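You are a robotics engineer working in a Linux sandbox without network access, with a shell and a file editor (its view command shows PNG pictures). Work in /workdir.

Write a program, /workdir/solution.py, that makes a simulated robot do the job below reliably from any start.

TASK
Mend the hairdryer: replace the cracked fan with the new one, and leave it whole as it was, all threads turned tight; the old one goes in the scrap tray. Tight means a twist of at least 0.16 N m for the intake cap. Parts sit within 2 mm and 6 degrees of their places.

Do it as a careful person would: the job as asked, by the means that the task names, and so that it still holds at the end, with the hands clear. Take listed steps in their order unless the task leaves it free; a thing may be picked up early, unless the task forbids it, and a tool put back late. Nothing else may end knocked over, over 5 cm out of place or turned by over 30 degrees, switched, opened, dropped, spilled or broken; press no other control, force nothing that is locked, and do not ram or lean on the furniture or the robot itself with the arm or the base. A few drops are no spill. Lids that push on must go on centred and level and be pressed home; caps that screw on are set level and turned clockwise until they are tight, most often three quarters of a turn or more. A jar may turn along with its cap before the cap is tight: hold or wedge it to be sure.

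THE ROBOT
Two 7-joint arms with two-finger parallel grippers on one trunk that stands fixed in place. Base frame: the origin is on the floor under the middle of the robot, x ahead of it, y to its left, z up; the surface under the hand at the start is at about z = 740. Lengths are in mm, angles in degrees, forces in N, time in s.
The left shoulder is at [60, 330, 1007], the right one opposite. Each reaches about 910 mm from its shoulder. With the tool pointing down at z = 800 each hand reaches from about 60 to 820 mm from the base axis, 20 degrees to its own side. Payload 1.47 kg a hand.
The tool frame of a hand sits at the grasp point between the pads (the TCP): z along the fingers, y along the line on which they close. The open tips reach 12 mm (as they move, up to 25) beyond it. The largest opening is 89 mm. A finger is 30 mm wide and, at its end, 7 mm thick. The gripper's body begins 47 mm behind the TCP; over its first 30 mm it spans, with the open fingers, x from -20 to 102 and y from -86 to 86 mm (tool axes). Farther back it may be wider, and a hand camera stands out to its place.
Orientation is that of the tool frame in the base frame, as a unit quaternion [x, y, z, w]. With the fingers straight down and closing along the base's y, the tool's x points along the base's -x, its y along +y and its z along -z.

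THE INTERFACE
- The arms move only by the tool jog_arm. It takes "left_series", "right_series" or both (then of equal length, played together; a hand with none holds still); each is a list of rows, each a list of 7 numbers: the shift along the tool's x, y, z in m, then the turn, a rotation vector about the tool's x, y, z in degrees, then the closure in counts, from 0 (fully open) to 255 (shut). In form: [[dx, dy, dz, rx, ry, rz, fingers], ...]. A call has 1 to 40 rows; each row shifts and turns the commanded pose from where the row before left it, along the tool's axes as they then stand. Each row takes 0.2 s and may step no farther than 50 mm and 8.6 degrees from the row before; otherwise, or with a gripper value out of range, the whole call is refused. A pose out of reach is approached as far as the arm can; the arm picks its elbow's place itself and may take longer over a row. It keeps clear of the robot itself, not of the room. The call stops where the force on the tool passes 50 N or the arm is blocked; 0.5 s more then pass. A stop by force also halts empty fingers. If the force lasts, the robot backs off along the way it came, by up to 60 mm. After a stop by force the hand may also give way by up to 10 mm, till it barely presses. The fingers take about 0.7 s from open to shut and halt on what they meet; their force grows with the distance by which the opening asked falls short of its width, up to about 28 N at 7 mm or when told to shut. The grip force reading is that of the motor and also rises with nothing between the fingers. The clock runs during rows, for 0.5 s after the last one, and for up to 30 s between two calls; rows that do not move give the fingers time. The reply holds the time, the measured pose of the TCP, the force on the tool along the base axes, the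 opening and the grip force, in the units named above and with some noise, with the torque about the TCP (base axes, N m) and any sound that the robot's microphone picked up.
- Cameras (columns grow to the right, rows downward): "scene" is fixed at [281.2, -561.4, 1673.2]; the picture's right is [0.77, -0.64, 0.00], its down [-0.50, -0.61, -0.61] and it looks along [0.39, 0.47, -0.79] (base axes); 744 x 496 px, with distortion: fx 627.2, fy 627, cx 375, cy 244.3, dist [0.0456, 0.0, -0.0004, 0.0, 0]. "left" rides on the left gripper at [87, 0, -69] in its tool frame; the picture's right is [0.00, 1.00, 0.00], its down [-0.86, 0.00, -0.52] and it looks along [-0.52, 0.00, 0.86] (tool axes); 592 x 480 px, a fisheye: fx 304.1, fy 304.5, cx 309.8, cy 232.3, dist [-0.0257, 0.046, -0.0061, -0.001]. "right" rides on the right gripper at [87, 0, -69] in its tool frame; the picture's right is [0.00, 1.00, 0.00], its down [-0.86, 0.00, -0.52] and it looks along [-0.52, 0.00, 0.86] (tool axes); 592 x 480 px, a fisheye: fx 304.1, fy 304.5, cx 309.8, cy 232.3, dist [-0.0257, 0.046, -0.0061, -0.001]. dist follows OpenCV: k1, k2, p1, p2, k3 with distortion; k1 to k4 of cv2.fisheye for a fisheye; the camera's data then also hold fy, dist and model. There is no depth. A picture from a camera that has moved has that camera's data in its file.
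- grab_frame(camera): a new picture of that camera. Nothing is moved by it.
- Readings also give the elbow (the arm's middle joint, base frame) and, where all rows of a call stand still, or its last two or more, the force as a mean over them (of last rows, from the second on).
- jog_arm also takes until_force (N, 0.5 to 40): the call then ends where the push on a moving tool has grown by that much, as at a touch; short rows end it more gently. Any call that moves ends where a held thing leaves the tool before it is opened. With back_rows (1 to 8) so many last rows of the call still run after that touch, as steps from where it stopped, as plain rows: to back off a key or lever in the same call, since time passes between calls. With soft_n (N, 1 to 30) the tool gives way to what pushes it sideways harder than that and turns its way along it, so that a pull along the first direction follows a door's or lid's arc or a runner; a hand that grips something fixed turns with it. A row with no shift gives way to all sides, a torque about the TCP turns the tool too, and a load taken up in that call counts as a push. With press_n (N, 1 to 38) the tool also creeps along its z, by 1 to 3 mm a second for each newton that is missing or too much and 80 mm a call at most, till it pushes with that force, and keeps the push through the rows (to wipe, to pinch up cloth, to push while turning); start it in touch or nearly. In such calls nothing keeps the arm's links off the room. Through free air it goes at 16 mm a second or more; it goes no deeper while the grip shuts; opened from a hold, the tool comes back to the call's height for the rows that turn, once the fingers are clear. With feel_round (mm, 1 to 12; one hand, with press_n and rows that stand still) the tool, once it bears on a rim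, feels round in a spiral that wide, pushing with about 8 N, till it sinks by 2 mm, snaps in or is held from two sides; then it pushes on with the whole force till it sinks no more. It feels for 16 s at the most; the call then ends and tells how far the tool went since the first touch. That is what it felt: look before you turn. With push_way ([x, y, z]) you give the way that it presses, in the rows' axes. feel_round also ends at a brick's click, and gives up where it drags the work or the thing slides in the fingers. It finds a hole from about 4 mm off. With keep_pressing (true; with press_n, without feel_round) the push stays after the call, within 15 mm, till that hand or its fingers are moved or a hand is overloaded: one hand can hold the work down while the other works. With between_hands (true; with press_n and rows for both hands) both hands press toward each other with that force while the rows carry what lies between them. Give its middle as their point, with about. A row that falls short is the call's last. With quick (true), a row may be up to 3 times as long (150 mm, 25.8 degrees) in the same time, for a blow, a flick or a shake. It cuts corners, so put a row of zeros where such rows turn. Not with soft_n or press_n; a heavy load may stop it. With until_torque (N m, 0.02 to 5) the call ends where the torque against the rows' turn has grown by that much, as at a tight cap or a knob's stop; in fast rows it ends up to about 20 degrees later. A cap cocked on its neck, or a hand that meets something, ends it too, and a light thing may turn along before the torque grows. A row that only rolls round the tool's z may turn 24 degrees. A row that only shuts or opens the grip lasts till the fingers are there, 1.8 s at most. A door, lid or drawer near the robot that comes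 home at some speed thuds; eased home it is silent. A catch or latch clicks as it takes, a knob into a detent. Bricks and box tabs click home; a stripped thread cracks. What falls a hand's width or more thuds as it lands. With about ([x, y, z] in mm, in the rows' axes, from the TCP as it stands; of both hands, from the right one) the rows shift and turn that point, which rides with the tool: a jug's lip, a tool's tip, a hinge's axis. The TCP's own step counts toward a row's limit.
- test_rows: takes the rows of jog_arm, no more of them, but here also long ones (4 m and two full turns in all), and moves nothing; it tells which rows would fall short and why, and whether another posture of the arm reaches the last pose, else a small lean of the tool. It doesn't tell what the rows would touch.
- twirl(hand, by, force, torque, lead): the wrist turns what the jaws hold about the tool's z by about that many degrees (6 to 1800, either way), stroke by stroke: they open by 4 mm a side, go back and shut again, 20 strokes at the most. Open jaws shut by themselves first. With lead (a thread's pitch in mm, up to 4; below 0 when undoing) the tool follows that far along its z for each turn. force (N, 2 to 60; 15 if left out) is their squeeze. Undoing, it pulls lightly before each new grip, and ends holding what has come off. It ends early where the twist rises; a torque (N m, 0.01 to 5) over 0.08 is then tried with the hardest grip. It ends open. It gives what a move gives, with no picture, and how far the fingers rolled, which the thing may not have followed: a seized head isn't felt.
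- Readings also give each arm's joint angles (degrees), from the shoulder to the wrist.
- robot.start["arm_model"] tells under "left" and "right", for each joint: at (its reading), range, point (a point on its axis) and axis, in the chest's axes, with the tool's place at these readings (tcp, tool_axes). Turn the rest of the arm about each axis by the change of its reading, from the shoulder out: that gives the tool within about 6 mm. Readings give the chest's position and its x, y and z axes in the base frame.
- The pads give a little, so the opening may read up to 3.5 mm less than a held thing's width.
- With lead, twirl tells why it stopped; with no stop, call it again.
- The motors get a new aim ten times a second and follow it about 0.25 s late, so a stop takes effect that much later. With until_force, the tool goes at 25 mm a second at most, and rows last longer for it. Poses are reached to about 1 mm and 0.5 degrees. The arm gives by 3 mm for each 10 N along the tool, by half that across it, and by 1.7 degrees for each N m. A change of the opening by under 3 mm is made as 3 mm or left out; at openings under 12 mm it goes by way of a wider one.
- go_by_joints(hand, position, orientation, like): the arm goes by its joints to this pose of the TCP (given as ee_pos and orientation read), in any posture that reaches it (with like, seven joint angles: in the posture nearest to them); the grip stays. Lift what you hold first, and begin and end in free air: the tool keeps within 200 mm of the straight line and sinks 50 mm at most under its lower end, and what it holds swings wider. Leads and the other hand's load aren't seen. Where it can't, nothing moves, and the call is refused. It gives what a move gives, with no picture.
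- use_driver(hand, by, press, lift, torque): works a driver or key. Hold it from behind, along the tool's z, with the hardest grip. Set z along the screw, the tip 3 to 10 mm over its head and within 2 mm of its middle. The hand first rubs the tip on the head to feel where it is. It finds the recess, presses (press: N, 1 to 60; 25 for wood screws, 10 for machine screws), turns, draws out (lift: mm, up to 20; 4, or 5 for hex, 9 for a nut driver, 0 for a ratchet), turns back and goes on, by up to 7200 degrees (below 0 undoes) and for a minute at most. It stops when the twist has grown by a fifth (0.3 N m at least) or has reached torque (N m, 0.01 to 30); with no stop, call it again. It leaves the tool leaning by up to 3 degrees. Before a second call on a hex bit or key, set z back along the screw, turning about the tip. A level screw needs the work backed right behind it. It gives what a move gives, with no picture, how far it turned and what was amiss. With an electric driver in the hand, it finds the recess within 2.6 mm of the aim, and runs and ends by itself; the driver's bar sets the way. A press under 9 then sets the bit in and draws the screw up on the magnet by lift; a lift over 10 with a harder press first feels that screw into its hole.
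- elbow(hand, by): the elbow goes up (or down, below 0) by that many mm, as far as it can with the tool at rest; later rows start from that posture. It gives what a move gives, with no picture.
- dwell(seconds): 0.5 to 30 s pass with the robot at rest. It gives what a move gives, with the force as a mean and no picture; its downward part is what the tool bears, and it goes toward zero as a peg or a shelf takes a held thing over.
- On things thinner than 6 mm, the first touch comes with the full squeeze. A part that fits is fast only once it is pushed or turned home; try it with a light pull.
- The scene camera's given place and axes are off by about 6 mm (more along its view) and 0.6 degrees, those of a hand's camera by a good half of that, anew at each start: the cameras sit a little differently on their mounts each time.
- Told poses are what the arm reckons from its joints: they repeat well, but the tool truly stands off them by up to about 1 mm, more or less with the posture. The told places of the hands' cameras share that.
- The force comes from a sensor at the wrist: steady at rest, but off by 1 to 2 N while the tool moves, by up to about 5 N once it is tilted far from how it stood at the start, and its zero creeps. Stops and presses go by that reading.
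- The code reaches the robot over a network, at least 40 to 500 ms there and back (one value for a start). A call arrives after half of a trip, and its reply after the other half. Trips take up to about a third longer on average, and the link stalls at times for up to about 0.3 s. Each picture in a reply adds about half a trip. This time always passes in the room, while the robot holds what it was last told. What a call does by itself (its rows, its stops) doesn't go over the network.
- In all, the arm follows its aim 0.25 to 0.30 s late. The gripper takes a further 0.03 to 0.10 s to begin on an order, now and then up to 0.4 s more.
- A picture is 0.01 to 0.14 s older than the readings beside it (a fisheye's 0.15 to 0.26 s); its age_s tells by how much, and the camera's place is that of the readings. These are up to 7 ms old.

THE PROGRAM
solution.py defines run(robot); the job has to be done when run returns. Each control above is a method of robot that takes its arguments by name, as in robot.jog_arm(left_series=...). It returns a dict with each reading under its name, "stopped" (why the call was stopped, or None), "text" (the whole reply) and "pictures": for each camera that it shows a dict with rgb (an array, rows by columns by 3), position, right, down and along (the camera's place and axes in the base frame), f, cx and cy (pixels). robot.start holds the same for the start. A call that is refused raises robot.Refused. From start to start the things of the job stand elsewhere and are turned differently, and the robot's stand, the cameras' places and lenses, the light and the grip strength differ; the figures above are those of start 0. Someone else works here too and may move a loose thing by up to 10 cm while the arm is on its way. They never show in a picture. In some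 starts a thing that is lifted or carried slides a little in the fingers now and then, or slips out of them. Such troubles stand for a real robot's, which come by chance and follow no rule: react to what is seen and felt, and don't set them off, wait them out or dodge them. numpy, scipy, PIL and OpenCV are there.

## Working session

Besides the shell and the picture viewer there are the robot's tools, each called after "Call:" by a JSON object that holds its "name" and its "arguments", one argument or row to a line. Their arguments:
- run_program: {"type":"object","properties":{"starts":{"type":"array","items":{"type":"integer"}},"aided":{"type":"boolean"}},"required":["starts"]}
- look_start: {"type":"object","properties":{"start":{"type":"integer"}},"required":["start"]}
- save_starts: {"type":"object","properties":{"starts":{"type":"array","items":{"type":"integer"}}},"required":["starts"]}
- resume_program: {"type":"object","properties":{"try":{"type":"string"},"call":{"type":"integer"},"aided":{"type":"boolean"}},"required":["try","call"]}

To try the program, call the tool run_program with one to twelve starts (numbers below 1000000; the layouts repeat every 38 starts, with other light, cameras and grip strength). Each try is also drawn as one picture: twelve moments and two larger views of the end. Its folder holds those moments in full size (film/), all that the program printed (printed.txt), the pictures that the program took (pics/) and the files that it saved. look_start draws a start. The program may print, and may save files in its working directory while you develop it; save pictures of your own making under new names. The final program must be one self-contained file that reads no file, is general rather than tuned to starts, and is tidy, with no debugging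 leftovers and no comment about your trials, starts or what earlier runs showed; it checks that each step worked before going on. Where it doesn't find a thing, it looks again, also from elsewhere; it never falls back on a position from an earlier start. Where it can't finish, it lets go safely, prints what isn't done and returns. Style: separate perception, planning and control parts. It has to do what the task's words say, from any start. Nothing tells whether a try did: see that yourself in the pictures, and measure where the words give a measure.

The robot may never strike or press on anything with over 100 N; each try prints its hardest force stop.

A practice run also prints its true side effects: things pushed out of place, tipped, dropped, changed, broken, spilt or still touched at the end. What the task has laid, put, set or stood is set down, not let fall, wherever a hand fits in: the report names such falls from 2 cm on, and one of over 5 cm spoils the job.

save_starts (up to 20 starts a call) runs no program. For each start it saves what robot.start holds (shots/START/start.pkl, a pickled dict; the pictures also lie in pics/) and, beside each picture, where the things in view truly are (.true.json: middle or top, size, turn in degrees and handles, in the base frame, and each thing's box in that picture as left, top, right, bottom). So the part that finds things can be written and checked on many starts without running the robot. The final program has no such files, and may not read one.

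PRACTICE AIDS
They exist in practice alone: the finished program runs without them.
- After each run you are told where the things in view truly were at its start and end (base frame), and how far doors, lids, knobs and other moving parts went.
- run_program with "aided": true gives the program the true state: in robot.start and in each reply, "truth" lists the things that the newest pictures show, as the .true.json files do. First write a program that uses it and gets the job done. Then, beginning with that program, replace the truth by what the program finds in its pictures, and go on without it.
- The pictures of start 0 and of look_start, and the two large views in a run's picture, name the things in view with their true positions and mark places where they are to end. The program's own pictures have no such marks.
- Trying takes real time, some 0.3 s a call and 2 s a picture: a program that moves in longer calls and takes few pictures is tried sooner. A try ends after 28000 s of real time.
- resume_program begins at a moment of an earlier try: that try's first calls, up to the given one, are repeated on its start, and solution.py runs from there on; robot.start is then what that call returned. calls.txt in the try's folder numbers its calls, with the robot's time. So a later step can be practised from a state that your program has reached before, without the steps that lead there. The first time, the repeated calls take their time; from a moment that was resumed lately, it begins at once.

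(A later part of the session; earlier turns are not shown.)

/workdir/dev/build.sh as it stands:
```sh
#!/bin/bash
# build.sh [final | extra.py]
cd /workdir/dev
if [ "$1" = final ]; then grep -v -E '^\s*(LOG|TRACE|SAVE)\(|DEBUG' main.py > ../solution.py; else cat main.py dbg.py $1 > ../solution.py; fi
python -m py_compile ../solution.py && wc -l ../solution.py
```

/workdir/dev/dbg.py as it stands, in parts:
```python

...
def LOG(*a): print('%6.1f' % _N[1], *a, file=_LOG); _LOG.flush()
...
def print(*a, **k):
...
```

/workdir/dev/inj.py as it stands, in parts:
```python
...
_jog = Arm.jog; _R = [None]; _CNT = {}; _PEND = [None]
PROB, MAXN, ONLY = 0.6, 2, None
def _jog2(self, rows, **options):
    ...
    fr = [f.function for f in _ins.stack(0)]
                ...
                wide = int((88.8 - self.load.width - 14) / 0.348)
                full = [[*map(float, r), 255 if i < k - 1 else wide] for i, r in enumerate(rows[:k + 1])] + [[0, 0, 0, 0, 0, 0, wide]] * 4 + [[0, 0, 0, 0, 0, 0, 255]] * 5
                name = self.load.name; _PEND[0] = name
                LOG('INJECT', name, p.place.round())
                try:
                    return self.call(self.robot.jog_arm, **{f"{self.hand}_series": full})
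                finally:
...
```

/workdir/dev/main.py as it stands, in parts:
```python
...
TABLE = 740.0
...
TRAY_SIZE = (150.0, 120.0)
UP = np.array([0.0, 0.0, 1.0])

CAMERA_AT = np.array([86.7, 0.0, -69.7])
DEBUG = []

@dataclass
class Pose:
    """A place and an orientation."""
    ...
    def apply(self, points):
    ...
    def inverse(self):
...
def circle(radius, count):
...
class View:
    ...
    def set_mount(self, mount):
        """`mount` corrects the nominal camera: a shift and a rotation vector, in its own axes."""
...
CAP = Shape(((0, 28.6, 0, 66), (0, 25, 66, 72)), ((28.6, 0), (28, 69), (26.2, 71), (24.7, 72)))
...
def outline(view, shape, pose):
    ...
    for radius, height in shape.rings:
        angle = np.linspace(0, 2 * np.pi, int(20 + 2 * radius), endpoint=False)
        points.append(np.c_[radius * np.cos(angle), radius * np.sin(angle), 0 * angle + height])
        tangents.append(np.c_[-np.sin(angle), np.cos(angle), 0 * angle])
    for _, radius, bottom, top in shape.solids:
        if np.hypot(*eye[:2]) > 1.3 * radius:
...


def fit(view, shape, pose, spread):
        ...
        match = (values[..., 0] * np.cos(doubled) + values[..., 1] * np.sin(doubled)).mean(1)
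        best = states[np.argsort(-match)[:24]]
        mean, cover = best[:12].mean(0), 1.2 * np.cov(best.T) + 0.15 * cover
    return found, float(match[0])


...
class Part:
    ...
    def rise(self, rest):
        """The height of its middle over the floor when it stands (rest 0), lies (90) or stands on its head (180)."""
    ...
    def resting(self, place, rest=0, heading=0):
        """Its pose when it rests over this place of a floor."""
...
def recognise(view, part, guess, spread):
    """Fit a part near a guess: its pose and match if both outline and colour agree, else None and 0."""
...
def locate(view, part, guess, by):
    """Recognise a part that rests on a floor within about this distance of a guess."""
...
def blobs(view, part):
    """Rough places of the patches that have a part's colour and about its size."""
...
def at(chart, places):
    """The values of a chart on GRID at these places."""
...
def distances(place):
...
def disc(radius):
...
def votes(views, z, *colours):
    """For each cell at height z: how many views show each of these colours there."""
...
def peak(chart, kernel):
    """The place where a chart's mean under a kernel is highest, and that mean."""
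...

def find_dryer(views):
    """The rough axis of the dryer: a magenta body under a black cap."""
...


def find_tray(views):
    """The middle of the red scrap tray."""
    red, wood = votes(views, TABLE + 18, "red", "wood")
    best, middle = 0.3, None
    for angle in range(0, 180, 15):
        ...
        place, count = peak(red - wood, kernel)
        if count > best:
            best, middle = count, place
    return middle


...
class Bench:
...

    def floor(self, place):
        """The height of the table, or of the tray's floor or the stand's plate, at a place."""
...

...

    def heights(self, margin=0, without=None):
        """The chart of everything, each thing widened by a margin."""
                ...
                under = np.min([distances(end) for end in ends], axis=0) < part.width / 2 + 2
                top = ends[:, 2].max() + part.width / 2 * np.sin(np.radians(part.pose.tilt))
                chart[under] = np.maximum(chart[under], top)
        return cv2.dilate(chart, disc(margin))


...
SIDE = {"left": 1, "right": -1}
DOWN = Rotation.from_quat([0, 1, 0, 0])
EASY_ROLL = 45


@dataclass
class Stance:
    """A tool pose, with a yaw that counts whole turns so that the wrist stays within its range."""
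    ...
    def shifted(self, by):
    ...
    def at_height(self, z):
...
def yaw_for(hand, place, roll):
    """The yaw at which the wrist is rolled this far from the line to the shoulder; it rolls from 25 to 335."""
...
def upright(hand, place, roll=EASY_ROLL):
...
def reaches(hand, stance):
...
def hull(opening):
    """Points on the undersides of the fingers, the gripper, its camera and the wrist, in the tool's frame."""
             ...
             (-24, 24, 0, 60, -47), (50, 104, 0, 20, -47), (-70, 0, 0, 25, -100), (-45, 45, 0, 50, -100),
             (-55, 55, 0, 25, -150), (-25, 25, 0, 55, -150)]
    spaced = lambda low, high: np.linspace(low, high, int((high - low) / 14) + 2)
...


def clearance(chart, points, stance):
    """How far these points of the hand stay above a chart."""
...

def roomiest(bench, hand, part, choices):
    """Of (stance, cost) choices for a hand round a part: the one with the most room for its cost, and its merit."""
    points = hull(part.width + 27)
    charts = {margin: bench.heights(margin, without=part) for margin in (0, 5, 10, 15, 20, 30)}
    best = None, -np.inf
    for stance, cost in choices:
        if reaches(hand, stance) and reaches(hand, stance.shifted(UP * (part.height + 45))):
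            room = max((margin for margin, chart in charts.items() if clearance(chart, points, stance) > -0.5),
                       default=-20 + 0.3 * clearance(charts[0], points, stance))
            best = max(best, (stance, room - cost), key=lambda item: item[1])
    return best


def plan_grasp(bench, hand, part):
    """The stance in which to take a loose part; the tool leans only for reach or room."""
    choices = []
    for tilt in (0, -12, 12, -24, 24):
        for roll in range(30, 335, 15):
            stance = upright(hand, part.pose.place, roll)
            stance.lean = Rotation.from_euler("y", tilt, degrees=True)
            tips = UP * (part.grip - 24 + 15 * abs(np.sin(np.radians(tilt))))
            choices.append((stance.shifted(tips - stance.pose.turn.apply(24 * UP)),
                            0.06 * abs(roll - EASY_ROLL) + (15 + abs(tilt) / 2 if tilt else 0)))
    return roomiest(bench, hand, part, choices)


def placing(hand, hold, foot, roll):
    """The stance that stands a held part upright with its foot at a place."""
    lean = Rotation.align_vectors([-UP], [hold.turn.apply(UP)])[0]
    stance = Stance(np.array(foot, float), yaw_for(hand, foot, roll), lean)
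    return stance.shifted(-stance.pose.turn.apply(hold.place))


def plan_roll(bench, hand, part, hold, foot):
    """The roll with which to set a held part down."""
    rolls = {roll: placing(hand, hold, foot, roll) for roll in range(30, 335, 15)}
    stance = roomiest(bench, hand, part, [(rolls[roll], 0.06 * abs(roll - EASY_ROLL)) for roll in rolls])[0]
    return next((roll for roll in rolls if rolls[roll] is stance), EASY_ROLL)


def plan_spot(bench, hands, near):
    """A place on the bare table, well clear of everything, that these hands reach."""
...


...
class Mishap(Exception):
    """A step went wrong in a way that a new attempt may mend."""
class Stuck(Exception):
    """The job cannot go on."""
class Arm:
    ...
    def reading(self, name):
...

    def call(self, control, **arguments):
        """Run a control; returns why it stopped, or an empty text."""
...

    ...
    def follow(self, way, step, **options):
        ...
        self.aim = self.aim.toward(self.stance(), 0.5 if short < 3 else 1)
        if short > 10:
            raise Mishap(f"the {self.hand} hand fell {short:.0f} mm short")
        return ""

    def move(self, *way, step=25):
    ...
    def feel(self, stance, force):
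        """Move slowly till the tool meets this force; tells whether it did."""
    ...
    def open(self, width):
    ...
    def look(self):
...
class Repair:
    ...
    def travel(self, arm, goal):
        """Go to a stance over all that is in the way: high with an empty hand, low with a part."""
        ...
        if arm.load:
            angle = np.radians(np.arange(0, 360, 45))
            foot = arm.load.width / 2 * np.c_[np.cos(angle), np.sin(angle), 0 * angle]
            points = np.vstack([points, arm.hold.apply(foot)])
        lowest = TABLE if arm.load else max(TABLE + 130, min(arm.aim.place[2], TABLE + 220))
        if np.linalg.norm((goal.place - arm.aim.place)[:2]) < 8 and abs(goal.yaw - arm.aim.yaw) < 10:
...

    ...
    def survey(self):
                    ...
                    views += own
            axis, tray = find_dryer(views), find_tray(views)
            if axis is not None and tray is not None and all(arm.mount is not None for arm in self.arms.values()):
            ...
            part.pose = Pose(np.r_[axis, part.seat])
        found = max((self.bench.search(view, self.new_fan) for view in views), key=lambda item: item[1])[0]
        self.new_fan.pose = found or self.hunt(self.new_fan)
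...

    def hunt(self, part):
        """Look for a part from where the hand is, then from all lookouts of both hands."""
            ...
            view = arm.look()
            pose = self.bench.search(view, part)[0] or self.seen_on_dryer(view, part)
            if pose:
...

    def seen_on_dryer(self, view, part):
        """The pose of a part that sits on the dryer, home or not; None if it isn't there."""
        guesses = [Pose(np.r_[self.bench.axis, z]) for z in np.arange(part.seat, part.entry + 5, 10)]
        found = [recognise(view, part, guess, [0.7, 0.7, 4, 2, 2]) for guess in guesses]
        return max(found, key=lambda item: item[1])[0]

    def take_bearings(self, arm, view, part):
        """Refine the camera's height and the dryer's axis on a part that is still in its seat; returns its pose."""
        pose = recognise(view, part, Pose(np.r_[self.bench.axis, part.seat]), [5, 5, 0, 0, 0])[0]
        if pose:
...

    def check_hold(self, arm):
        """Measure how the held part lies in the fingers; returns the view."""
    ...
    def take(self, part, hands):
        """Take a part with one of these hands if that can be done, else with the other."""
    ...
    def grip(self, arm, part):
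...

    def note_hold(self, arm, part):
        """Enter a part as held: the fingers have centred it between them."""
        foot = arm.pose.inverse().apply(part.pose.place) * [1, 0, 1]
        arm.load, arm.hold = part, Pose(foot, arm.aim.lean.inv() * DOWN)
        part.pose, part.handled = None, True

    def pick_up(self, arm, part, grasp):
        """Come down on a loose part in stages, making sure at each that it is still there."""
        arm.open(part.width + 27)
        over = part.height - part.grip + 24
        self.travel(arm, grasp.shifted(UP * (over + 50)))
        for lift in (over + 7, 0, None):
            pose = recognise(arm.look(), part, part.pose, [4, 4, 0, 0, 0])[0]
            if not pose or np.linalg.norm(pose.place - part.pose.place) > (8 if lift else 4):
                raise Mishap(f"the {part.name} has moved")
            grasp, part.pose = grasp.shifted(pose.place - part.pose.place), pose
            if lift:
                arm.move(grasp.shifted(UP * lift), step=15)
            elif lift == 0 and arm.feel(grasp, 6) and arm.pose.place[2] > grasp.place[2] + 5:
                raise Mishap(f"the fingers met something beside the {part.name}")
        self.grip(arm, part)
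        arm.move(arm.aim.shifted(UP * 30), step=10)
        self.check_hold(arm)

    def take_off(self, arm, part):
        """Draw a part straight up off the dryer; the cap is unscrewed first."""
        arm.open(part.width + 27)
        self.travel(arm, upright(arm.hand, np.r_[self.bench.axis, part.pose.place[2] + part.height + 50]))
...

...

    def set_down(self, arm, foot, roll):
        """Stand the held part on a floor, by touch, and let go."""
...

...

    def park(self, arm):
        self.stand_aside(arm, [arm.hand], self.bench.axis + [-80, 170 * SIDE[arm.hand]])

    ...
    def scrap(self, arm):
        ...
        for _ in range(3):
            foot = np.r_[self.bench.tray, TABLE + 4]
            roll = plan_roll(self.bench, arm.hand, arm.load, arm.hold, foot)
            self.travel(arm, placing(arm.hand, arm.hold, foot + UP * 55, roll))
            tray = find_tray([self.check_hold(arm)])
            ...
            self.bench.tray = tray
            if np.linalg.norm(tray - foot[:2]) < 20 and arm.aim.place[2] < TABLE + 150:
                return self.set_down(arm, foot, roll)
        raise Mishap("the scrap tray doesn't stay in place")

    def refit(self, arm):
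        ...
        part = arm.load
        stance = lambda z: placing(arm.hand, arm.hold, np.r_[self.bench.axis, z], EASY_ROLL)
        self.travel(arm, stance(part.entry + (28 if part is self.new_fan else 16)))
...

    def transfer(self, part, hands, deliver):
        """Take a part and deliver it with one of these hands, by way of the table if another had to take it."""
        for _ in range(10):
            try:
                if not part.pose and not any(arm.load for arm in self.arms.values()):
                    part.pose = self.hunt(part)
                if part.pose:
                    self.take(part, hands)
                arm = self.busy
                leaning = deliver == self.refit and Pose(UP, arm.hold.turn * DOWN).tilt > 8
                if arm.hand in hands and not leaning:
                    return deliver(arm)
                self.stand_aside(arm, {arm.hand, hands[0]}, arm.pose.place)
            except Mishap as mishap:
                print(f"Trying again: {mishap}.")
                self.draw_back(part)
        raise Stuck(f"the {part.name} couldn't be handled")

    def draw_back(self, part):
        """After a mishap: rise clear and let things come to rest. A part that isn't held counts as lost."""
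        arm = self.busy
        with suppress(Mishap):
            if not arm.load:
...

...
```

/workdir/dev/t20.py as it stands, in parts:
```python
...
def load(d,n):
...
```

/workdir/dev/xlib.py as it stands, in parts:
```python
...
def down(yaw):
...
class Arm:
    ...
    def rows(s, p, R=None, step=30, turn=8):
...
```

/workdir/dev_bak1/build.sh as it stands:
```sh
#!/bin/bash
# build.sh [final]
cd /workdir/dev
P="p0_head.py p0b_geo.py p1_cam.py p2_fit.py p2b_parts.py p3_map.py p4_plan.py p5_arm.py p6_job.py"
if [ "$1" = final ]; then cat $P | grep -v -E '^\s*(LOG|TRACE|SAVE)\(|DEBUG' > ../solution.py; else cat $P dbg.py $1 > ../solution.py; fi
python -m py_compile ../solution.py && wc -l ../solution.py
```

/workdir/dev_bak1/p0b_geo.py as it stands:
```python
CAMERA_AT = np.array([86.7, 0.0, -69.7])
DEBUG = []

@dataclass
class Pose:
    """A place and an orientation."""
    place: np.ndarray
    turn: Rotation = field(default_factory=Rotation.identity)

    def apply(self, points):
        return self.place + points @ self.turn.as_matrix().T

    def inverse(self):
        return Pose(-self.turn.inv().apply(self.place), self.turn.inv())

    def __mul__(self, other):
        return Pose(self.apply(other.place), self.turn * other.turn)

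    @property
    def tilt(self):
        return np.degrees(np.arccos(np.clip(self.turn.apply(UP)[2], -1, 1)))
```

```bash
cd /workdir/dev && cat > ed.py <<'E'
F='/workdir/dev/main.py'
def sub(a,b,n=1):
    s=open(F).read()
    if a not in s: print('MISSING:',a[:80]); return
    open(F,'w').write(s.replace(a,b) if n==0 else s.replace(a,b,n))
def span(a,b,new):
    s=open(F).read()
    if a not in s or b not in s[s.index(a):]: print('MISSING:',a[:60],b[:60]); return
    i=s.index(a); j=s.index(b,i); open(F,'w').write(s[:i]+new+s[j:])
E
python - <<'E'
from ed import *
sub('DOWN = Rotation.from_quat([0, 1, 0, 0])\n','')
span('UP = np.array([0.0','@dataclass','''UP = np.array([0.0, 0.0, 1.0])
DOWN = Rotation.from_quat([0, 1, 0, 0])    # the tool, pointing down
CAMERA_AT = np.array([86.7, 0.0, -69.7])   # in the tool's frame
DEBUG = []


''')
sub('''        angle = np.linspace(0, 2 * np.pi, int(20 + 2 * radius), endpoint=False)
        points.append(np.c_[radius * np.cos(angle), radius * np.sin(angle), 0 * angle + height])
        tangents.append(np.c_[-np.sin(angle), np.cos(angle), 0 * angle])
''','''        ring = circle(1, int(20 + 2 * radius))
        points.append(radius * ring + UP * height)
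        tangents.append(np.cross(UP, ring))
''')
sub('''        best = states[np.argsort(-match)[:24]]
        mean, cover = best[:12].mean(0), 1.2 * np.cov(best.T) + 0.15 * cover''','''        elite = states[np.argsort(-match)[:24]]
        mean, cover = elite[:12].mean(0), 1.2 * np.cov(elite.T) + 0.15 * cover''')
span('def find_dryer(','def find_tray','''def find_dryer(views, cap):
    """The axis of the dryer: a magenta body under the black cap."""
    low, high = votes(views, TABLE + 95, "magenta", "wood"), votes(views, TABLE + 155, "dark", "wood")
    place = peak(np.minimum(low[0] - low[1], high[0] - high[1]), disc(25))[0]
    pose = best(locate(view, cap, Pose(np.r_[place, cap.seat]), 6) for view in views)
    return pose.place[:2] if pose else None


''')
sub('best, middle = 0.3, None','most, middle = 0.3, None')
sub('''        if count > best:
            best, middle = count, place''','''        if count > most:
            most, middle = count, place''')
span('    def floor(self','    def heights(self','''    def in_tray(self, place):
        return np.linalg.norm(place[:2] - self.tray) < 60

    def floor(self, place):
        """The point of the table, or of the tray's floor or the stand's plate, under a place."""
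        return np.r_[place[:2], TABLE + (4 if self.in_tray(place) or not at(self.bare, place) else 0)]

    def erase(self, part):
        """Take a loose part out of the chart of fixed things."""
        under = (distances(part.middle) < part.width / 2 + 14) & (self.fixed < TABLE + 50)
        self.bare[under], self.fixed[under] = True, TABLE

    def on_dryer(self, part):
        return part.pose.place[2] > TABLE + 100

    def search(self, view, part):
        """The matches for a part anywhere in a view; one that has been handled may also have tipped over."""
        others = [other.middle for other in self.parts if other is not part and other.pose]
        rests = [(0, 0)] + part.handled * ([(180, 0)] + [(90, heading) for heading in range(0, 360, 30)])
        for place in blobs(view, part):
            if 250 < place[0] < 900 and abs(place[1]) < 600 and at(self.fixed, place) < TABLE + 130 \\
                    and all(np.linalg.norm(place[:2] - other[:2]) > 25 for other in others):
                for rest, heading in rests:
                    pose, match = locate(view, part, part.resting(self.floor(place), rest, heading), 0.18 * part.width)
                    yield pose, match * (0.85 if rest else 1)

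''')
sub('''                top = ends[:, 2].max() + part.width / 2 * np.sin(np.radians(part.pose.tilt))
                chart[under] = np.maximum(chart[under], top)''','''                chart[under] = np.maximum(chart[under], part.top)''')
span('def roomiest(','def plan_spot(','''def roomiest(bench, hand, part, choices):
    """Of (stance, cost) choices for a hand round a part: the one with the most room for its cost, and its merit."""
    points = np.vstack([hull(part.width + 27), hull(part.width + 8)])
    charts = {margin: bench.heights(margin, without=part) for margin in (0, 5, 10, 15, 20, 30)}
    rated = [(None, -np.inf)]
    for stance, cost in choices:
        if reaches(hand, stance) and reaches(hand, stance.shifted(UP * (part.height + 45))):
            room = max((margin for margin, chart in charts.items() if clearance(chart, points, stance) > -0.5),
                       default=-20 + 0.3 * clearance(charts[0], points, stance))
            rated.append((stance, room - cost))
    return max(rated, key=lambda item: item[1])


def slant(hold):
    """The angle by which a held part's top is turned from the wrist toward the camera."""
    x, _, z = hold.turn.apply(UP)
    return np.degrees(np.arctan2(x, -z))


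def next_rest(hold):
    """The most upright way in which a held part can be put down."""
    return next((rest for rest in (0, 90, -90, 180) if LEANS[0] - 8 < slant(hold) - rest < LEANS[1] + 8), -180)


def plan_grasp(bench, hand, part):
    """The stance in which to take a loose part. The tool leans for reach or room, or to turn a tipped part up."""
    tipped = part.pose.rest
    floor = part.middle - UP * part.rise(tipped)
    rolls = range(30, 335, 15)
    if tipped == 90:
        x, y, _ = part.pose.turn.apply(UP)
        along = (np.degrees(np.arctan2(y, x)) - yaw_for(hand, floor, 0)) * SIDE[hand] % 180
        rolls = [roll for roll in (along, along + 180) if 30 <= roll <= 330]
    choices = []
    for lean in (0, -12, 12, -24, 24) + (LEANS if tipped else ()):
        corner = 15 * abs(np.sin(np.radians(lean)))
        if tipped:
            pad, height = 10, max(part.rise(tipped), 14 * np.cos(np.radians(lean)) + corner + 2)
        else:
            pad, height = 24, part.grip - 24 + corner
        for roll in rolls:
            stance = upright(hand, floor + UP * height, roll)
            stance.lean = Rotation.from_euler("y", lean, degrees=True)
            stance = stance.shifted(-stance.pose.turn.apply(pad * UP))
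            if lean in LEANS:
                cost = -30 if abs(next_rest(stance.pose.inverse() * part.pose)) < tipped else 60
            else:
                cost = 15 + abs(lean) / 2 if lean else 0
            choices.append((stance, cost + 0.06 * abs(roll - EASY_ROLL)))
    return roomiest(bench, hand, part, choices)


def placing(hand, part, hold, place, roll):
    """The stance that rests a held part on a place, upright if its hold allows that."""
    rest = next_rest(hold)
    axis = Rotation.from_euler("y", -rest, degrees=True).apply(-UP)
    lean = Rotation.align_vectors([axis], [hold.turn.apply(UP)])[0]
    stance = Stance(place + UP * part.rise(rest), yaw_for(hand, place, roll), lean)
    return stance.shifted(-stance.pose.turn.apply(hold.apply(UP * part.height / 2)))


def plan_roll(bench, hand, part, hold, place):
    """The roll with which to set a held part down."""
    rolls = {roll: placing(hand, part, hold, place, roll) for roll in range(30, 335, 15)}
    stance = roomiest(bench, hand, part, [(rolls[roll], 0.06 * abs(roll - EASY_ROLL)) for roll in rolls])[0]
    return next((roll for roll in rolls if rolls[roll] is stance), EASY_ROLL)


''')
sub('EASY_ROLL = 45\n','EASY_ROLL = 45\nLEANS = (-30, 60)   # how far the tool can lean near the table, camera down and camera up\n')
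sub('(-55, 55, 0, 25, -150), (-25, 25, 0, 55, -150)]','(-55, 55, 0, 25, -150), (-25, 25, 0, 55, -150), (-70, 70, 0, 60, -230)]')
# ---- control
sub('''    def call(self, control''','''    def placing(self, place, roll):
        return placing(self.hand, self.load, self.hold, place, roll)

    def call(self, control''')
sub('''            angle = np.radians(np.arange(0, 360, 45))
            foot = arm.load.width / 2 * np.c_[np.cos(angle), np.sin(angle), 0 * angle]
            points = np.vstack([points, arm.hold.apply(foot)])
''','''            rim = circle(arm.load.width / 2, 8)
            points = np.vstack([points, arm.hold.apply(rim), arm.hold.apply(rim + UP * arm.load.height)])
''')
sub('find_dryer(views), find_tray(views)','find_dryer(views, self.cap), find_tray(views)')
sub('found = max((self.bench.search(view, self.new_fan) for view in views), key=lambda item: item[1])[0]','found = best(match for view in views for match in self.bench.search(view, self.new_fan))')
sub('pose = self.bench.search(view, part)[0] or self.seen_on_dryer(view, part)','pose = best(self.bench.search(view, part)) or self.seen_on_dryer(view, part)')
sub('''        found = [recognise(view, part, guess, [0.7, 0.7, 4, 2, 2]) for guess in guesses]
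        return max(found, key=lambda item: item[1])[0]
''','''        return best(recognise(view, part, guess, [0.7, 0.7, 4, 2, 2]) for guess in guesses)
''')
sub('pose = recognise(view, part, Pose(np.r_[self.bench.axis, part.seat]), [5, 5, 0, 0, 0])[0]','pose = locate(view, part, Pose(np.r_[self.bench.axis, part.seat]), 4)[0]')
span('    def note_hold(','    def take_off(','''    def note_hold(self, arm, part):
        """Enter a part as held: the fingers have centred it between them."""
        turn = DOWN * Rotation.from_euler("y", -slant(arm.aim.pose.inverse() * part.pose), degrees=True)
        middle = Pose(arm.pose.inverse().apply(part.middle) * [1, 0, 1], turn)
        arm.load, arm.hold = part, middle * Pose(-UP * part.height / 2)
        part.pose, part.handled = None, True

    def pick_up(self, arm, part, grasp):
        """Come down on a loose part in stages, making sure at each that it is still there."""
        arm.open(part.width + 27)
        over = part.top - grasp.place[2] + 24
        self.travel(arm, grasp.shifted(UP * (over + 50)))
        for lift in (over + 7, 0, None):
            before = part.middle
            part.pose = locate(arm.look(), part, part.pose, 4)[0]
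            if not part.pose or np.linalg.norm(part.middle - before) > (8 if lift else 4):
                raise Mishap(f"the {part.name} has moved")
            grasp = grasp.shifted(part.middle - before)
            if lift:
                arm.move(grasp.shifted(UP * lift), step=15)
            elif lift == 0 and arm.feel(grasp, 6) and arm.pose.place[2] > grasp.place[2] + 5:
                raise Mishap(f"the fingers met something beside the {part.name}")
        self.grip(arm, part)
        arm.move(arm.aim.shifted(UP * 30), step=10)
        self.check_hold(arm)

''')
span('    def set_down(','    def park(','''    def set_down(self, arm, place, roll):
        """Rest the held part on a floor, by touch, and let go."""
        part, goal = arm.load, arm.placing(place, roll)
        arm.move(goal.at_height(max(goal.place[2] + 25, arm.aim.place[2] - 30)), step=15)
        if not arm.feel(goal.shifted(-10 * UP), 3):
            raise Mishap(f"the {part.name} met no floor")
        LOG("set down", part.name, (arm.pose * arm.hold).place.round(1), (arm.pose * arm.hold).rest)
        if arm.pose.place[2] > goal.place[2] + 18:
            self.bench.fixed[distances(place) < part.width] = TABLE + 40
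            raise Mishap(f"something is in the way under the {part.name}")
        arm.open(part.width + 22)
        part.pose = goal.pose * arm.hold
        arm.move(arm.aim.at_height(part.top + 65), step=15)
        part.pose = locate(arm.look(), part, part.pose, 3)[0]
        if not part.pose:
            raise Mishap(f"the {part.name} isn't where it was put")

    def stand_aside(self, arm, hands, near):
        spot = plan_spot(self.bench, hands, near)
        roll = plan_roll(self.bench, arm.hand, arm.load, arm.hold, spot)
        self.travel(arm, arm.placing(spot + UP * 30, roll))
        with suppress(Mishap):
            self.check_hold(arm)
        self.set_down(arm, spot, roll)

''')
sub('''            foot = np.r_[self.bench.tray, TABLE + 4]
            roll = plan_roll(self.bench, arm.hand, arm.load, arm.hold, foot)
            self.travel(arm, placing(arm.hand, arm.hold, foot + UP * 55, roll))''','''            spot = self.bench.floor(self.bench.tray)
            roll = plan_roll(self.bench, arm.hand, arm.load, arm.hold, spot)
            self.travel(arm, arm.placing(spot + UP * 55, roll))''')
sub('''tray - foot[:2]) < 20 and arm.aim.place[2] < TABLE + 150:
                return self.set_down(arm, foot, roll)''','''tray - spot[:2]) < 20 and arm.aim.place[2] < TABLE + 150:
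                return self.set_down(arm, spot, roll)''')
sub('stance = lambda z: placing(arm.hand, arm.hold, np.r_[self.bench.axis, z], EASY_ROLL)','stance = lambda z: arm.placing(np.r_[self.bench.axis, z], EASY_ROLL)')
span('    def transfer(','    def draw_back(','''    def transfer(self, part, hands, deliver):
        """Take a part and deliver it with one of these hands.

        It is put down and taken anew after a mishap, or if it is in the wrong hand or lies askew in the right one.
        """
        for _ in range(12):
            try:
                if self.busy and self.busy.load:
                    self.stand_aside(self.busy, {self.busy.hand, hands[0]}, self.busy.pose.place)
                part.pose = part.pose or self.hunt(part)
                if deliver == self.scrap and self.bench.in_tray(part.middle):
                    return
                self.take(part, hands)
                arm = self.busy
                if arm.hand in hands and (deliver != self.refit or abs(slant(arm.hold)) < 8):
                    return deliver(arm)
            except Mishap as mishap:
                print(f"Trying again: {mishap}.")
                self.draw_back(part)
        raise Stuck(f"the {part.name} couldn't be handled")

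''')
E
cat > t21.py <<'E'
from t20 import *
import time
cap=Part("intake cap", CAP, "dark", 55, TABLE + 125, TABLE + 190)
for d in sorted(glob.glob('/workdir/runs/02[012]_*')):
    views=[load(d,n)[0] for n in range(1,9)]
    v9=[load(d,n)[1] for n in range(9,60) if glob.glob(f'{d}/v{n:03d}.pkl')]
    for i,h in enumerate(('left','right')):
        m=[v['mount'] for v in v9 if v['hand']==h and v['mount'] is not None]
        if m:
            for V in views[4*i:4*i+4]: V.set_mount(m[0])
    a=find_dryer(views,cap)
    ms=sorted([round(locate(V,cap,Pose(np.r_[a,865]),5)[1],2) for V in views],reverse=True) if a is not None else None
    print(d[-2:],None if a is None else (a-[605 if a[0]<630 else 655, round(a[1]/50)*50]).round(1),*[m for m in ms or [] if m],end=' ; ')
E
python t21.py
```

```text
62 [-0.4  0.4] 0.7 0.42 0.42 0.3 ; 63 [ 1.  -2.7] 0.71 0.52 0.5 0.34 ; 64 [-0.7  0.3] 0.7 0.47 0.45 0.33 ; 65 [1.  1.4] 0.69 0.65 0.6 0.54 0.42 0.38 ; 66 [ 1.2 -0.3] 0.65 0.64 0.5 0.38 ; 67 [-0.3 -0.3] 0.52 0.45 ; 68 [ 0.2 -0.1] 0.72 0.66 0.57 0.56 0.4 0.4 ; 69 [ 1.8 -3.8] 0.47 0.41 ; 70 [ 0.1 -3.5] 0.7 0.55 0.45 0.29 ; 71 [ 1.2 -0.2] 0.47 0.46 ; 72 [ 1.2 -0.7] 0.49 0.42 ; 73 [ 1.3 -0.2] 0.7 0.69 0.66 0.65 0.37 0.33 ; 74 [ 0.4 -0.5] 0.48 0.39 ; 75 [-0.4 -0.4] 0.65 0.47 0.46 0.34 ; 76 [ 1.7 -0.3] 0.66 0.54 0.38 ; 77 [-0.2  1.4] 0.73 0.49 0.48 0.35 ; 78 [0.1 0.3] 0.46 0.45 ; 79 [ 1.1 -0.2] 0.48 0.47 ; 80 [0.8 0.6] 0.66 0.55 0.43 ; 81 [-0.1  0.8] 0.66 0.53 0.51 0.34 ; 82 [-1.6  0.8] 0.49 0.47 ; 83 [ 1.  -0.4] 0.67 0.67 0.53 0.52 0.41 0.37 ; 84 [0.1 0.4] 0.5 0.5 ; 85 [ 1.2 -0.6] 0.49 0.48 ; 86 [ 0.9 -1.1] 0.52 0.49 ; 87 [0.8 1.9] 0.49 0.4 ; 88 [ 0.6 -0.3] 0.48 0.43 ; 89 [0.7 1. ] 0.46 0.46 ; 90 [-0.9  2.4] 0.68 0.46 0.44 0.39 ; 91 [ 0.6 -1.6] 0.46 0.45 ; 92 [ 0.7 -0.2] 0.48 0.41 ; 93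 [-0.5 -1.6] 0.69 0.52 0.51 0.38 ; 94 [-0.7 -0.1] 0.69 0.49 0.48 0.35 ; 95 [ 1.1 -0.7] 0.43 0.4 0.39 ; 96 [0.8 0.5] 0.45 0.45 ; 97 [0.5 0.8] 0.46 0.45 0.44 ; 
```

```bash
cd /workdir/dev && python - <<'E'
s=open('inj.py').read()
s=s.replace("PROB, MAXN, ONLY = 0.6, 2, None","PROB, MAXN, ONLY, TIP = 0.9, 1, ('intake cap',), 1")
s=s.replace("full = [[*map(float, r), 255 if i < k - 1 else wide] for i, r in enumerate(rows[:k + 1])] + [[0, 0, 0, 0, 0, 0, wide]] * 4 + [[0, 0, 0, 0, 0, 0, 255]] * 5",
"""full = [[*map(float, r), 255 if i < k - 1 else wide] for i, r in enumerate(rows[:k + 1])] + [[0, 0, 0, 0, 0, 0, wide]] * 4 + [[0, 0, 0, 0, 0, 0, 255]] * 5
                if TIP:
                    a = _R[0].uniform(0, 6.28); w = _R[0].uniform(3, 8)
                    turn = [w * np.cos(a), w * np.sin(a), 0]
                    full = [[*map(float, r), 255] for r in rows[:k]] + [[0, 0, 0, *turn, 255]] * 3 + [[0, 0, 0, 0, 0, 0, wide]] * 4 + [[0, 0, 0, *[-t for t in turn], 255]] * 3 + [[0, 0, 0, 0, 0, 0, 255]] * 3""")
open('inj.py','w').write(s)
E
./build.sh inj.py; cat > ev.sh <<'E'
cd /workdir/runs; for d in $1_*; do echo "== $d"; grep -E "LANDED|grasp|set down|PRINT Try|DONE" $d/log.txt | grep -E "$2" | sed -E -e 's/\.[0-9]+//g' -e "s/[][(),']//g" -e 's/^ *[0-9]+ //' -e 's/intake cap|PRINT Trying again: the|merit//g' -e 's/ +/ /g' | tr '\n' '|' | cut -c1-${3:-600}; echo; done
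E
chmod +x ev.sh
```

```text
1219 ../solution.py
```

Call:
{"name": "run_program", "arguments": {
  "starts": [0,1,2,3,6,7],
  "aided": true
}}

```text
start 0: the program ran to its end; ended at 429 s after 170 calls; force stops 0; side effects: none; picture: runs/025_start0/film.png
truly, at the start (base frame, mm): new fan middle [567.0, 68.0, 751.0], turned 18.0 degrees; intake cap middle [655.0, -50.0, 901.0], turned -90.0 degrees; scrap top [675.0, -360.0, 744.0], turned -90.0 degrees; sediment cartridge middle [405.0, -50.0, 782.0], turned -101.0 degrees
truly, at the end (base frame, mm): new fan middle [655.0, -50.0, 890.0], turned 20.0 degrees; intake cap middle [655.0, -50.0, 901.0], turned -91.0 degrees; cracked fan middle [681.0, -360.0, 755.0], turned -118.0 degrees; scrap top [675.0, -360.0, 744.0], turned -90.0 degrees; scrap tray middle [675.0, -360.0, 754.0], turned -90.0 degrees
The new fan is in, the cap is tight and the cracked fan is in the scrap tray.

start 1: the program ran to its end; ended at 468 s after 194 calls; force stops 0; side effects: none; picture: runs/025_start1/film.png
truly, at the start (base frame, mm): new fan middle [686.0, 171.0, 751.0], turned 172.0 degrees; intake cap middle [605.0, 50.0, 901.0], turned -90.0 degrees; scrap top [625.0, -260.0, 744.0], turned -90.0 degrees; sediment cartridge middle [355.0, 50.0, 782.0], turned -101.0 degrees
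truly, at the end (base frame, mm): intake cap middle [605.0, 50.0, 901.0], turned 173.0 degrees; cracked fan middle [631.0, -261.0, 755.0], turned -117.0 degrees; scrap top [625.0, -260.0, 744.0], turned -90.0 degrees; scrap tray middle [625.0, -260.0, 754.0], turned -90.0 degrees
Trying again: the intake cap slipped out of the fingers.
The new fan is in, the cap is tight and the cracked fan is in the scrap tray.

start 2: the program ran to its end; ended at 776 s after 323 calls; force stops 0; side effects: none; picture: runs/025_start2/film.png
truly, at the start (base frame, mm): new fan middle [524.0, 99.0, 751.0], turned 132.0 degrees; intake cap middle [655.0, 100.0, 901.0], turned -90.0 degrees; scrap top [675.0, -210.0, 744.0], turned -90.0 degrees; sediment cartridge middle [405.0, 100.0, 782.0], turned -101.0 degrees
truly, at the end (base frame, mm): fan guard middle [655.0, 100.0, 900.0], turned -90.0 degrees; lint screen middle [655.0, 100.0, 910.0], turned -90.0 degrees; air filter middle [655.0, 100.0, 922.0], turned -90.0 degrees; intake cap middle [583.0, 192.0, 779.0], turned 177.0 degrees; cracked fan middle [678.0, -208.0, 755.0], turned -130.0 degrees; scrap top [675.0, -210.0, 744.0], turned -90.0 degrees; scrap tray middle [675.0, -210.0, 754.0], turned -90.0 degrees; sediment cartridge middle [405.0, 100.0, 782.0], turned -101.0 degrees
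Trying again: the intake cap slipped out of the fingers.
Trying again: the intake cap slipped out of the fingers.
Trying again: the intake cap has moved.
Trying again: the intake cap has moved.
Trying again: the intake cap has moved.
Trying again: the intake cap has moved.
Trying again: the intake cap doesn't show on the dryer.
Trying again: the intake cap has moved.
Trying again: the intake cap has moved.
Trying again: the intake cap has moved.
Trying again: the intake cap has moved.
Trying again: the intake cap has moved.
Trying again: the intake cap has moved.
Stopped: the intake cap couldn't be handled. Not done: screw the intake cap on tight.

start 3: the program ran to its end; ended at 543 s after 282 calls; force stops 0; side effects: none; picture: runs/025_start3/film.png
truly, at the start (base frame, mm): new fan middle [552.0, 177.0, 751.0], turned -26.0 degrees; intake cap middle [655.0, 100.0, 901.0], turned -90.0 degrees; scrap top [675.0, -210.0, 744.0], turned -90.0 degrees; sediment cartridge middle [405.0, 100.0, 782.0], turned -101.0 degrees
truly, at the end (base frame, mm): new fan middle [655.0, 100.0, 890.0], turned -30.0 degrees; fan guard middle [655.0, 100.0, 900.0], turned -90.0 degrees; lint screen middle [655.0, 100.0, 910.0], turned -89.0 degrees; air filter middle [655.0, 100.0, 922.0], turned -89.0 degrees; intake cap middle [589.0, 301.0, 769.0], turned -47.0 degrees; cracked fan middle [679.0, -210.0, 755.0], turned -134.0 degrees; scrap top [675.0, -210.0, 744.0], turned -90.0 degrees; scrap tray middle [675.0, -210.0, 754.0], turned -90.0 degrees; sediment cartridge middle [405.0, 100.0, 782.0], turned -101.0 degrees
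Trying again: the intake cap slipped out of the fingers.
Trying again: the left hand fell 98 mm short.
Trying again: the left hand fell 95 mm short.
Trying again: the left hand fell 91 mm short.
Trying again: the left hand fell 91 mm short.
Trying again: the left hand fell 89 mm short.
Trying again: the left hand fell 89 mm short.
Trying again: the left hand fell 89 mm short.
Trying again: the left hand fell 87 mm short.
Trying again: the left hand fell 87 mm short.
Trying again: the left hand fell 86 mm short.
Trying again: the left hand fell 85 mm short.
Trying again: the left hand fell 86 mm short.
Stopped: the intake cap couldn't be handled. Not done: screw the intake cap on tight.

start 6: the program ran to its end; ended at 590 s after 289 calls; force stops 0; side effects: none; picture: runs/025_start6/film.png
truly, at the start (base frame, mm): new fan middle [584.0, 357.0, 751.0], turned -61.0 degrees; intake cap middle [655.0, 150.0, 901.0], turned -90.0 degrees; scrap top [675.0, -160.0, 744.0], turned -90.0 degrees; sediment cartridge middle [405.0, 150.0, 782.0], turned -101.0 degrees
truly, at the end (base frame, mm): fan guard middle [656.0, 149.0, 900.0], turned -90.0 degrees; lint screen middle [655.0, 149.0, 910.0], turned -91.0 degrees; air filter middle [655.0, 149.0, 922.0], turned -91.0 degrees; intake cap middle [455.0, 15.0, 768.0], turned -83.0 degrees; cracked fan middle [675.0, -161.0, 755.0], turned -145.0 degrees; scrap top [675.0, -160.0, 744.0], turned -90.0 degrees; sediment cartridge middle [405.0, 150.0, 782.0], turned -101.0 degrees; scrap tray middle [675.0, -160.0, 754.0], turned -90.0 degrees
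Trying again: the intake cap slipped out of the fingers.
Trying again: the cracked fan has moved.
Trying again: the intake cap slipped out of the fingers.
Trying again: the intake cap doesn't show on the dryer.
Trying again: the left hand fell 22 mm short.
Trying again: the left hand fell 39 mm short.
Trying again: the left hand fell 10 mm short.
Trying again: the left hand fell 13 mm short.
Trying again: the left hand fell 21 mm short.
Trying again: the left hand fell 28 mm short.
Trying again: the left hand fell 37 mm short.
Trying again: the left hand fell 39 mm short.
Trying again: the left hand fell 41 mm short.
Stopped: the intake cap couldn't be handled. Not done: screw the intake cap on tight.

start 7: the program ran to its end; ended at 637 s after 247 calls; force stops 0; side effects: none; picture: runs/025_start7/film.png
truly, at the start (base frame, mm): new fan middle [642.0, 198.0, 751.0], turned 118.0 degrees; intake cap middle [605.0, 0.0, 901.0], turned -90.0 degrees; scrap top [625.0, -310.0, 744.0], turned -90.0 degrees; sediment cartridge middle [355.0, 0.0, 782.0], turned -101.0 degrees
truly, at the end (base frame, mm): intake cap middle [605.0, 0.0, 901.0], turned -111.0 degrees; cracked fan middle [625.0, -309.0, 755.0], turned -119.0 degrees; scrap top [625.0, -310.0, 744.0], turned -90.0 degrees; scrap tray middle [625.0, -310.0, 754.0], turned -90.0 degrees
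Trying again: the intake cap slipped out of the fingers.
Trying again: the intake cap isn't where it was put.
Trying again: the intake cap isn't where it was put.
The new fan is in, the cap is tight and the cracked fan is in the scrap tray.
```

```bash
/workdir/dev/ev.sh 025 cap
```

```text
== 025_start0
set down 525 -210. 741. 0|DONE unscrew the |grasp right 525 -210 740. yaw -31 30|DONE screw the on tight|

== 025_start1
 slipped out of the fingers.|LANDED 576 149 776 0|grasp left 577 147 740. yaw 56 -1|set down 515 229 740 0|DONE unscrew the |grasp left 514 229 740. yaw 33 30|DONE screw the on tight|

== 025_start2
 slipped out of the fingers.|LANDED 586 227 776 0|grasp left 585 226 740. yaw 64 28|set down 564 280 739 0|DONE unscrew the |grasp left 564 280 740. yaw 39 30| slipped out of the fingers.|LANDED 583 192 779 7|grasp left 580 193 740. yaw 75 17| has moved.|grasp left 225 313 768 yaw 90 6| has moved.|grasp left 581 193 740. yaw 75 17| has moved.|grasp left 225. 312 768 yaw 88 6| has moved.| doesnt show on the dryer.|grasp left 581 197. 740. yaw 76 17| has moved.|grasp left 225 313 768 yaw 89 6| has moved.|grasp left 580 193 740. yaw 75 17| has moved.|grasp left 225 313 768 yaw 89 6| has moved.|gr

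== 025_start3
 slipped out of the fingers.|LANDED 394 264 776 180|grasp left 393 264 812. yaw 34 60|set down 569 285 764 90|DONE unscrew the |grasp left 563 276 768 yaw 43 59|grasp left 563 275 768 yaw 43 59|grasp left 563 275 768 yaw 43 59|grasp left 563 275 768 yaw 43 59|grasp left 563 275 768 yaw 43 59|grasp left 563 275 768 yaw 43 59|grasp left 563 275 768 yaw 43 59|grasp left 563 276. 768 yaw 43 59|grasp left 563 275 768 yaw 43 59|grasp left 563 276 768 yaw 43 59|grasp left 563 275 768 yaw 43 59|grasp left 563 275 768 yaw 43 59|

== 025_start6
 slipped out of the fingers.|LANDED 542 230 776 0|grasp left 541 229 740. yaw 18 29|set down 490 260 740 0|DONE unscrew the |grasp left 490 260 740. yaw 36 30| slipped out of the fingers.|LANDED 453 37 776 180| doesnt show on the dryer.|grasp left 452 36 812. yaw 53 57|set down 419 10 770 90|grasp left 420 11 768 yaw 187 49|grasp left 417 11 768 yaw 185 49|grasp left 417 11 768 yaw 186 49|grasp left 417 11 768 yaw 185 49|grasp left 417 11 768 yaw 186 49|grasp left 417 11 768 yaw 186 49|grasp left 417 11 768 yaw 186 49|grasp left 417 10 768 yaw 186 49|grasp left 417 11 768 yaw 186 49|

== 025_start7
 slipped out of the fingers.|LANDED 580 239 776 180|grasp left 578 239 812. yaw 110 55|set down 533. 190 768 90| isnt where it was put.|grasp left 544 168 768 yaw 26 59|set down 500 174 740 0| isnt where it was put.|grasp left 499 175 740. yaw 26 30|set down 499 174 740 0|DONE unscrew the |grasp left 499 174 740. yaw 26 30|DONE screw the on tight|
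```

```bash
cd /workdir/runs; grep -A14 "DONE refit the guard" 025_start3/log.txt | cut -c1-200; grep -A12 "set down intake cap.* 90" 025_start6/log.txt | cut -c1-200; cd ../dev; python - <<'E'
import pickle
s=pickle.load(open('/workdir/shots/0/start.pkl','rb'))
m=s['arm_model']['left']
for k,v in (m.items() if isinstance(m,dict) else enumerate(m)): print(k,str(v)[:900])
E
```

```text
 388.3 DONE refit the guard with its filters
 388.3 grasp intake cap left [563.3 276.6 768.6] yaw 43 merit 59.9
 395.7 PRINT Trying again: the left hand fell 98 mm short.
 400.6     pic 46 l [606. 266. 960.]
 400.6 grasp intake cap left [563.6 275.6 768.6] yaw 43 merit 59.9
 406.3 PRINT Trying again: the left hand fell 95 mm short.
 411.2     pic 47 l [604. 268. 958.]
 411.2 grasp intake cap left [563.4 275.5 768.6] yaw 43 merit 59.9
 419.3 PRINT Trying again: the left hand fell 91 mm short.
 424.2     pic 48 l [600. 277. 957.]
 424.2 grasp intake cap left [563.3 275.8 768.6] yaw 43 merit 59.9
 430.5 PRINT Trying again: the left hand fell 91 mm short.
 435.4     pic 49 l [600. 279. 958.]
 435.4 grasp intake cap left [563.5 275.9 768.6] yaw 43 merit 59.9
 441.8 PRINT Trying again: the left hand fell 89 mm short.
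 506.1 set down intake cap [419.8  10.6 770.2] 90
 509.7     pic 62 l [446.  15. 862.]
 509.7 grasp intake cap left [420.3  11.5 768.6] yaw 187 merit 49.2
 517.1     pic 63 l [459.  16. 871.]
 518.9 PRINT Trying again: the left hand fell 22 mm short.
 522.1     pic 64 l [457.  19. 870.]
 522.1 grasp intake cap left [417.1  11.2 768.6] yaw 185 merit 49.3
 526.2     pic 65 l [457.  20. 870.]
 527.6 PRINT Trying again: the left hand fell 39 mm short.
 530.6     pic 66 l [455.  21. 878.]
 530.6 grasp intake cap left [417.4  11.2 768.6] yaw 186 merit 49.2
 535.1 PRINT Trying again: the left hand fell 10 mm short.
 538.1     pic 67 l [453.  22. 881.]
at [53.82, -20.18, -16.16, 105.45, -5.5, 93.96, -141.77]
range [[-175.0, 175.0], [-116.0, 118.0], [-175.0, 175.0], [-3.0, 181.0], [-175.0, 175.0], [-95.0, 178.0], [-175.0, 175.0]]
point [[60.0, 330.0, 0.0], [60.0, 330.0, 0.0], [0.4, 411.6, 275.0], [40.1, 382.0, 292.4], [308.9, 179.7, 393.1], [308.9, 179.7, 393.1], [368.6, 132.7, 296.1]]
axis [[0.0, 0.0, -1.0], [0.8072, 0.5903, 0.0], [0.2036, -0.2784, -0.9386], [0.6211, 0.7778, -0.096], [-0.7837, 0.6173, -0.0693], [0.6188, 0.7856, -0.0004], [0.0001, 0.0004, 1.0]]
slides [False, False, False, False, False, False, False]
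tcp [368.6, 132.6, 146.3]
tool_axes [[-1.0, -0.0001, 0.0001], [-0.0001, 1.0, -0.0004], [-0.0001, -0.0004, -1.0]]
```

```bash
cd /workdir/dev; python - <<'E'
from ed import *
sub('''        if short > 10:
''','''        if short > 10:
            LOG("short", stances[0].place.round(), stances[-1].place.round(), round(stances[-1].yaw), stances[-1].lean.as_rotvec(degrees=True).round(), self.reading("joint angles"), self.reply["text"][:300])
''')
E
grep -n -E " 39[0-6]\.[0-9] s" ../runs/025_start3/calls.txt; grep -n -E " 51[0-9]\.[0-9] s" ../runs/025_start6/calls.txt
cat > probe.py <<'E'

def run(robot):
    arm = Arm(robot, 'left')
    print(arm.aim.place, arm.aim.yaw, arm.aim.lean.as_rotvec(degrees=True), arm.reading('joint angles'), arm.reading('elbow'))
    print(robot.start['text'][:600])
E
./build.sh probe.py
```

```text
185:185 390.8 s elbow
186:186 394.0 s jog_arm
187:187 394.9 s elbow
188:188 395.7 s jog_arm
189:189 396.5 s jog_arm
229:229 511.6 s jog_arm
230:230 512.6 s elbow
231:231 515.6 s jog_arm
232:232 517.1 s jog_arm
233:233 517.3 s grab_frame
234:234 518.9 s jog_arm
235:235 519.8 s jog_arm
1183 ../solution.py
```

Call:
{"name": "resume_program", "arguments": {
  "try": "025_start3",
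  "call": 188,
  "aided": true
}}

```text
start 3: the program ran to its end; ended at 396 s after 0 calls; force stops 0; side effects: none; picture: runs/026_start3/film.png
truly, at the start (base frame, mm): new fan middle [552.0, 177.0, 751.0], turned -26.0 degrees; intake cap middle [655.0, 100.0, 901.0], turned -90.0 degrees; scrap top [675.0, -210.0, 744.0], turned -90.0 degrees; sediment cartridge middle [405.0, 100.0, 782.0], turned -101.0 degrees
truly, at the end (base frame, mm): new fan middle [655.0, 100.0, 890.0], turned -30.0 degrees; fan guard middle [655.0, 100.0, 900.0], turned -90.0 degrees; lint screen middle [655.0, 100.0, 910.0], turned -89.0 degrees; air filter middle [655.0, 100.0, 922.0], turned -89.0 degrees; intake cap middle [589.0, 301.0, 769.0], turned -47.0 degrees; cracked fan middle [679.0, -210.0, 755.0], turned -134.0 degrees; scrap top [675.0, -210.0, 744.0], turned -90.0 degrees; sediment cartridge middle [405.0, 100.0, 782.0], turned -101.0 degrees; leaflet middle [943.0, 171.0, 873.0], turned -78.0 degrees; scrap tray middle [675.0, -210.0, 754.0], turned -90.0 degrees
[605.9 265.5 959.6] 39.644929140730426 [-4.50384456e-01  4.78672213e+01 -6.54995482e-15] [163.4, -70.3, -125.5, 24.0, -11.6, 127.3, -122.5] [346.0, 371.1, 1077.0]
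t: 395.7
left_ee_pos: [605.9, 265.5, 959.6]
left_orientation: [-0.31, 0.86, -0.134, -0.383]
left_wrist_force: [1.2, -0.7, 0.2]
left_moment: [0.11, 0.09, -0.14]
left_opening: 84.8
left_grasp_force: 0.0
left_joint angles: [163.4, -70.3, -125.5, 24.0, -11.6, 127.3, -122.5]
left_elbow: [346.0, 371.1, 1077.0]
left hand out of reach, approached as far as the arm can: row 1 (row 1: the arm is stretched; short by 21.0 mm and 6.0 degrees)
right_ee_pos: [481.1, -420.7, 1030.3]
right_orientation: [0.477, 0.879, -0.001, -0.002]
right_wrist_force: [-0.1, -0.1, 0.4]
right_moment: [0.02, -0.02, 0.0]
right_op
```

Call:
{"name": "resume_program", "arguments": {
  "try": "025_start6",
  "call": 234,
  "aided": true
}}

```text
start 6: the program ran to its end; ended at 519 s after 0 calls; force stops 0; side effects: none; picture: runs/027_start6/film.png
truly, at the start (base frame, mm): new fan middle [584.0, 357.0, 751.0], turned -61.0 degrees; intake cap middle [655.0, 150.0, 901.0], turned -90.0 degrees; scrap top [675.0, -160.0, 744.0], turned -90.0 degrees; sediment cartridge middle [405.0, 150.0, 782.0], turned -101.0 degrees
truly, at the end (base frame, mm): new fan middle [655.0, 150.0, 890.0], turned -80.0 degrees; fan guard middle [656.0, 149.0, 900.0], turned -90.0 degrees; lint screen middle [655.0, 149.0, 910.0], turned -91.0 degrees; air filter middle [655.0, 149.0, 922.0], turned -91.0 degrees; intake cap middle [455.0, 15.0, 768.0], turned -83.0 degrees; cracked fan middle [675.0, -161.0, 755.0], turned -145.0 degrees; scrap top [675.0, -160.0, 744.0], turned -90.0 degrees; sediment cartridge middle [405.0, 150.0, 782.0], turned -101.0 degrees; scrap tray middle [675.0, -160.0, 754.0], turned -90.0 degrees
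[459.4  18.2 850. ] 186.65074740116307 [-2.72421695e-01 -2.11489338e+01 -2.39901434e-14] [26.9, 72.4, 24.5, 30.0, 171.5, -94.8, -135.0] [312.0, 178.0, 1050.0]
t: 518.9
left_ee_pos: [459.4, 18.2, 850.0]
left_orientation: [0.981, 0.057, -0.183, 0.013]
left_wrist_force: [-0.2, 0.3, 0.1]
left_moment: [-0.04, -0.03, 0.02]
left_opening: 84.0
left_grasp_force: 0.0
left_joint angles: [26.9, 72.4, 24.5, 30.0, 171.5, -94.8, -135.0]
left_elbow: [312.0, 178.0, 1050.0]
left hand out of reach, approached as far as the arm can: row 2 (row 2: joint 5, 6 at its end (1 is at the shoulder); short by 8.0 mm and 1.0 degrees)
right_ee_pos: [479.8, -419.6, 1029.8]
right_orientation: [0.478, 0.878, 0.0, -0.001]
right_wrist_force: [-0.1, -0.6, 0.0]
right_moment: [0.09, -0.0
```

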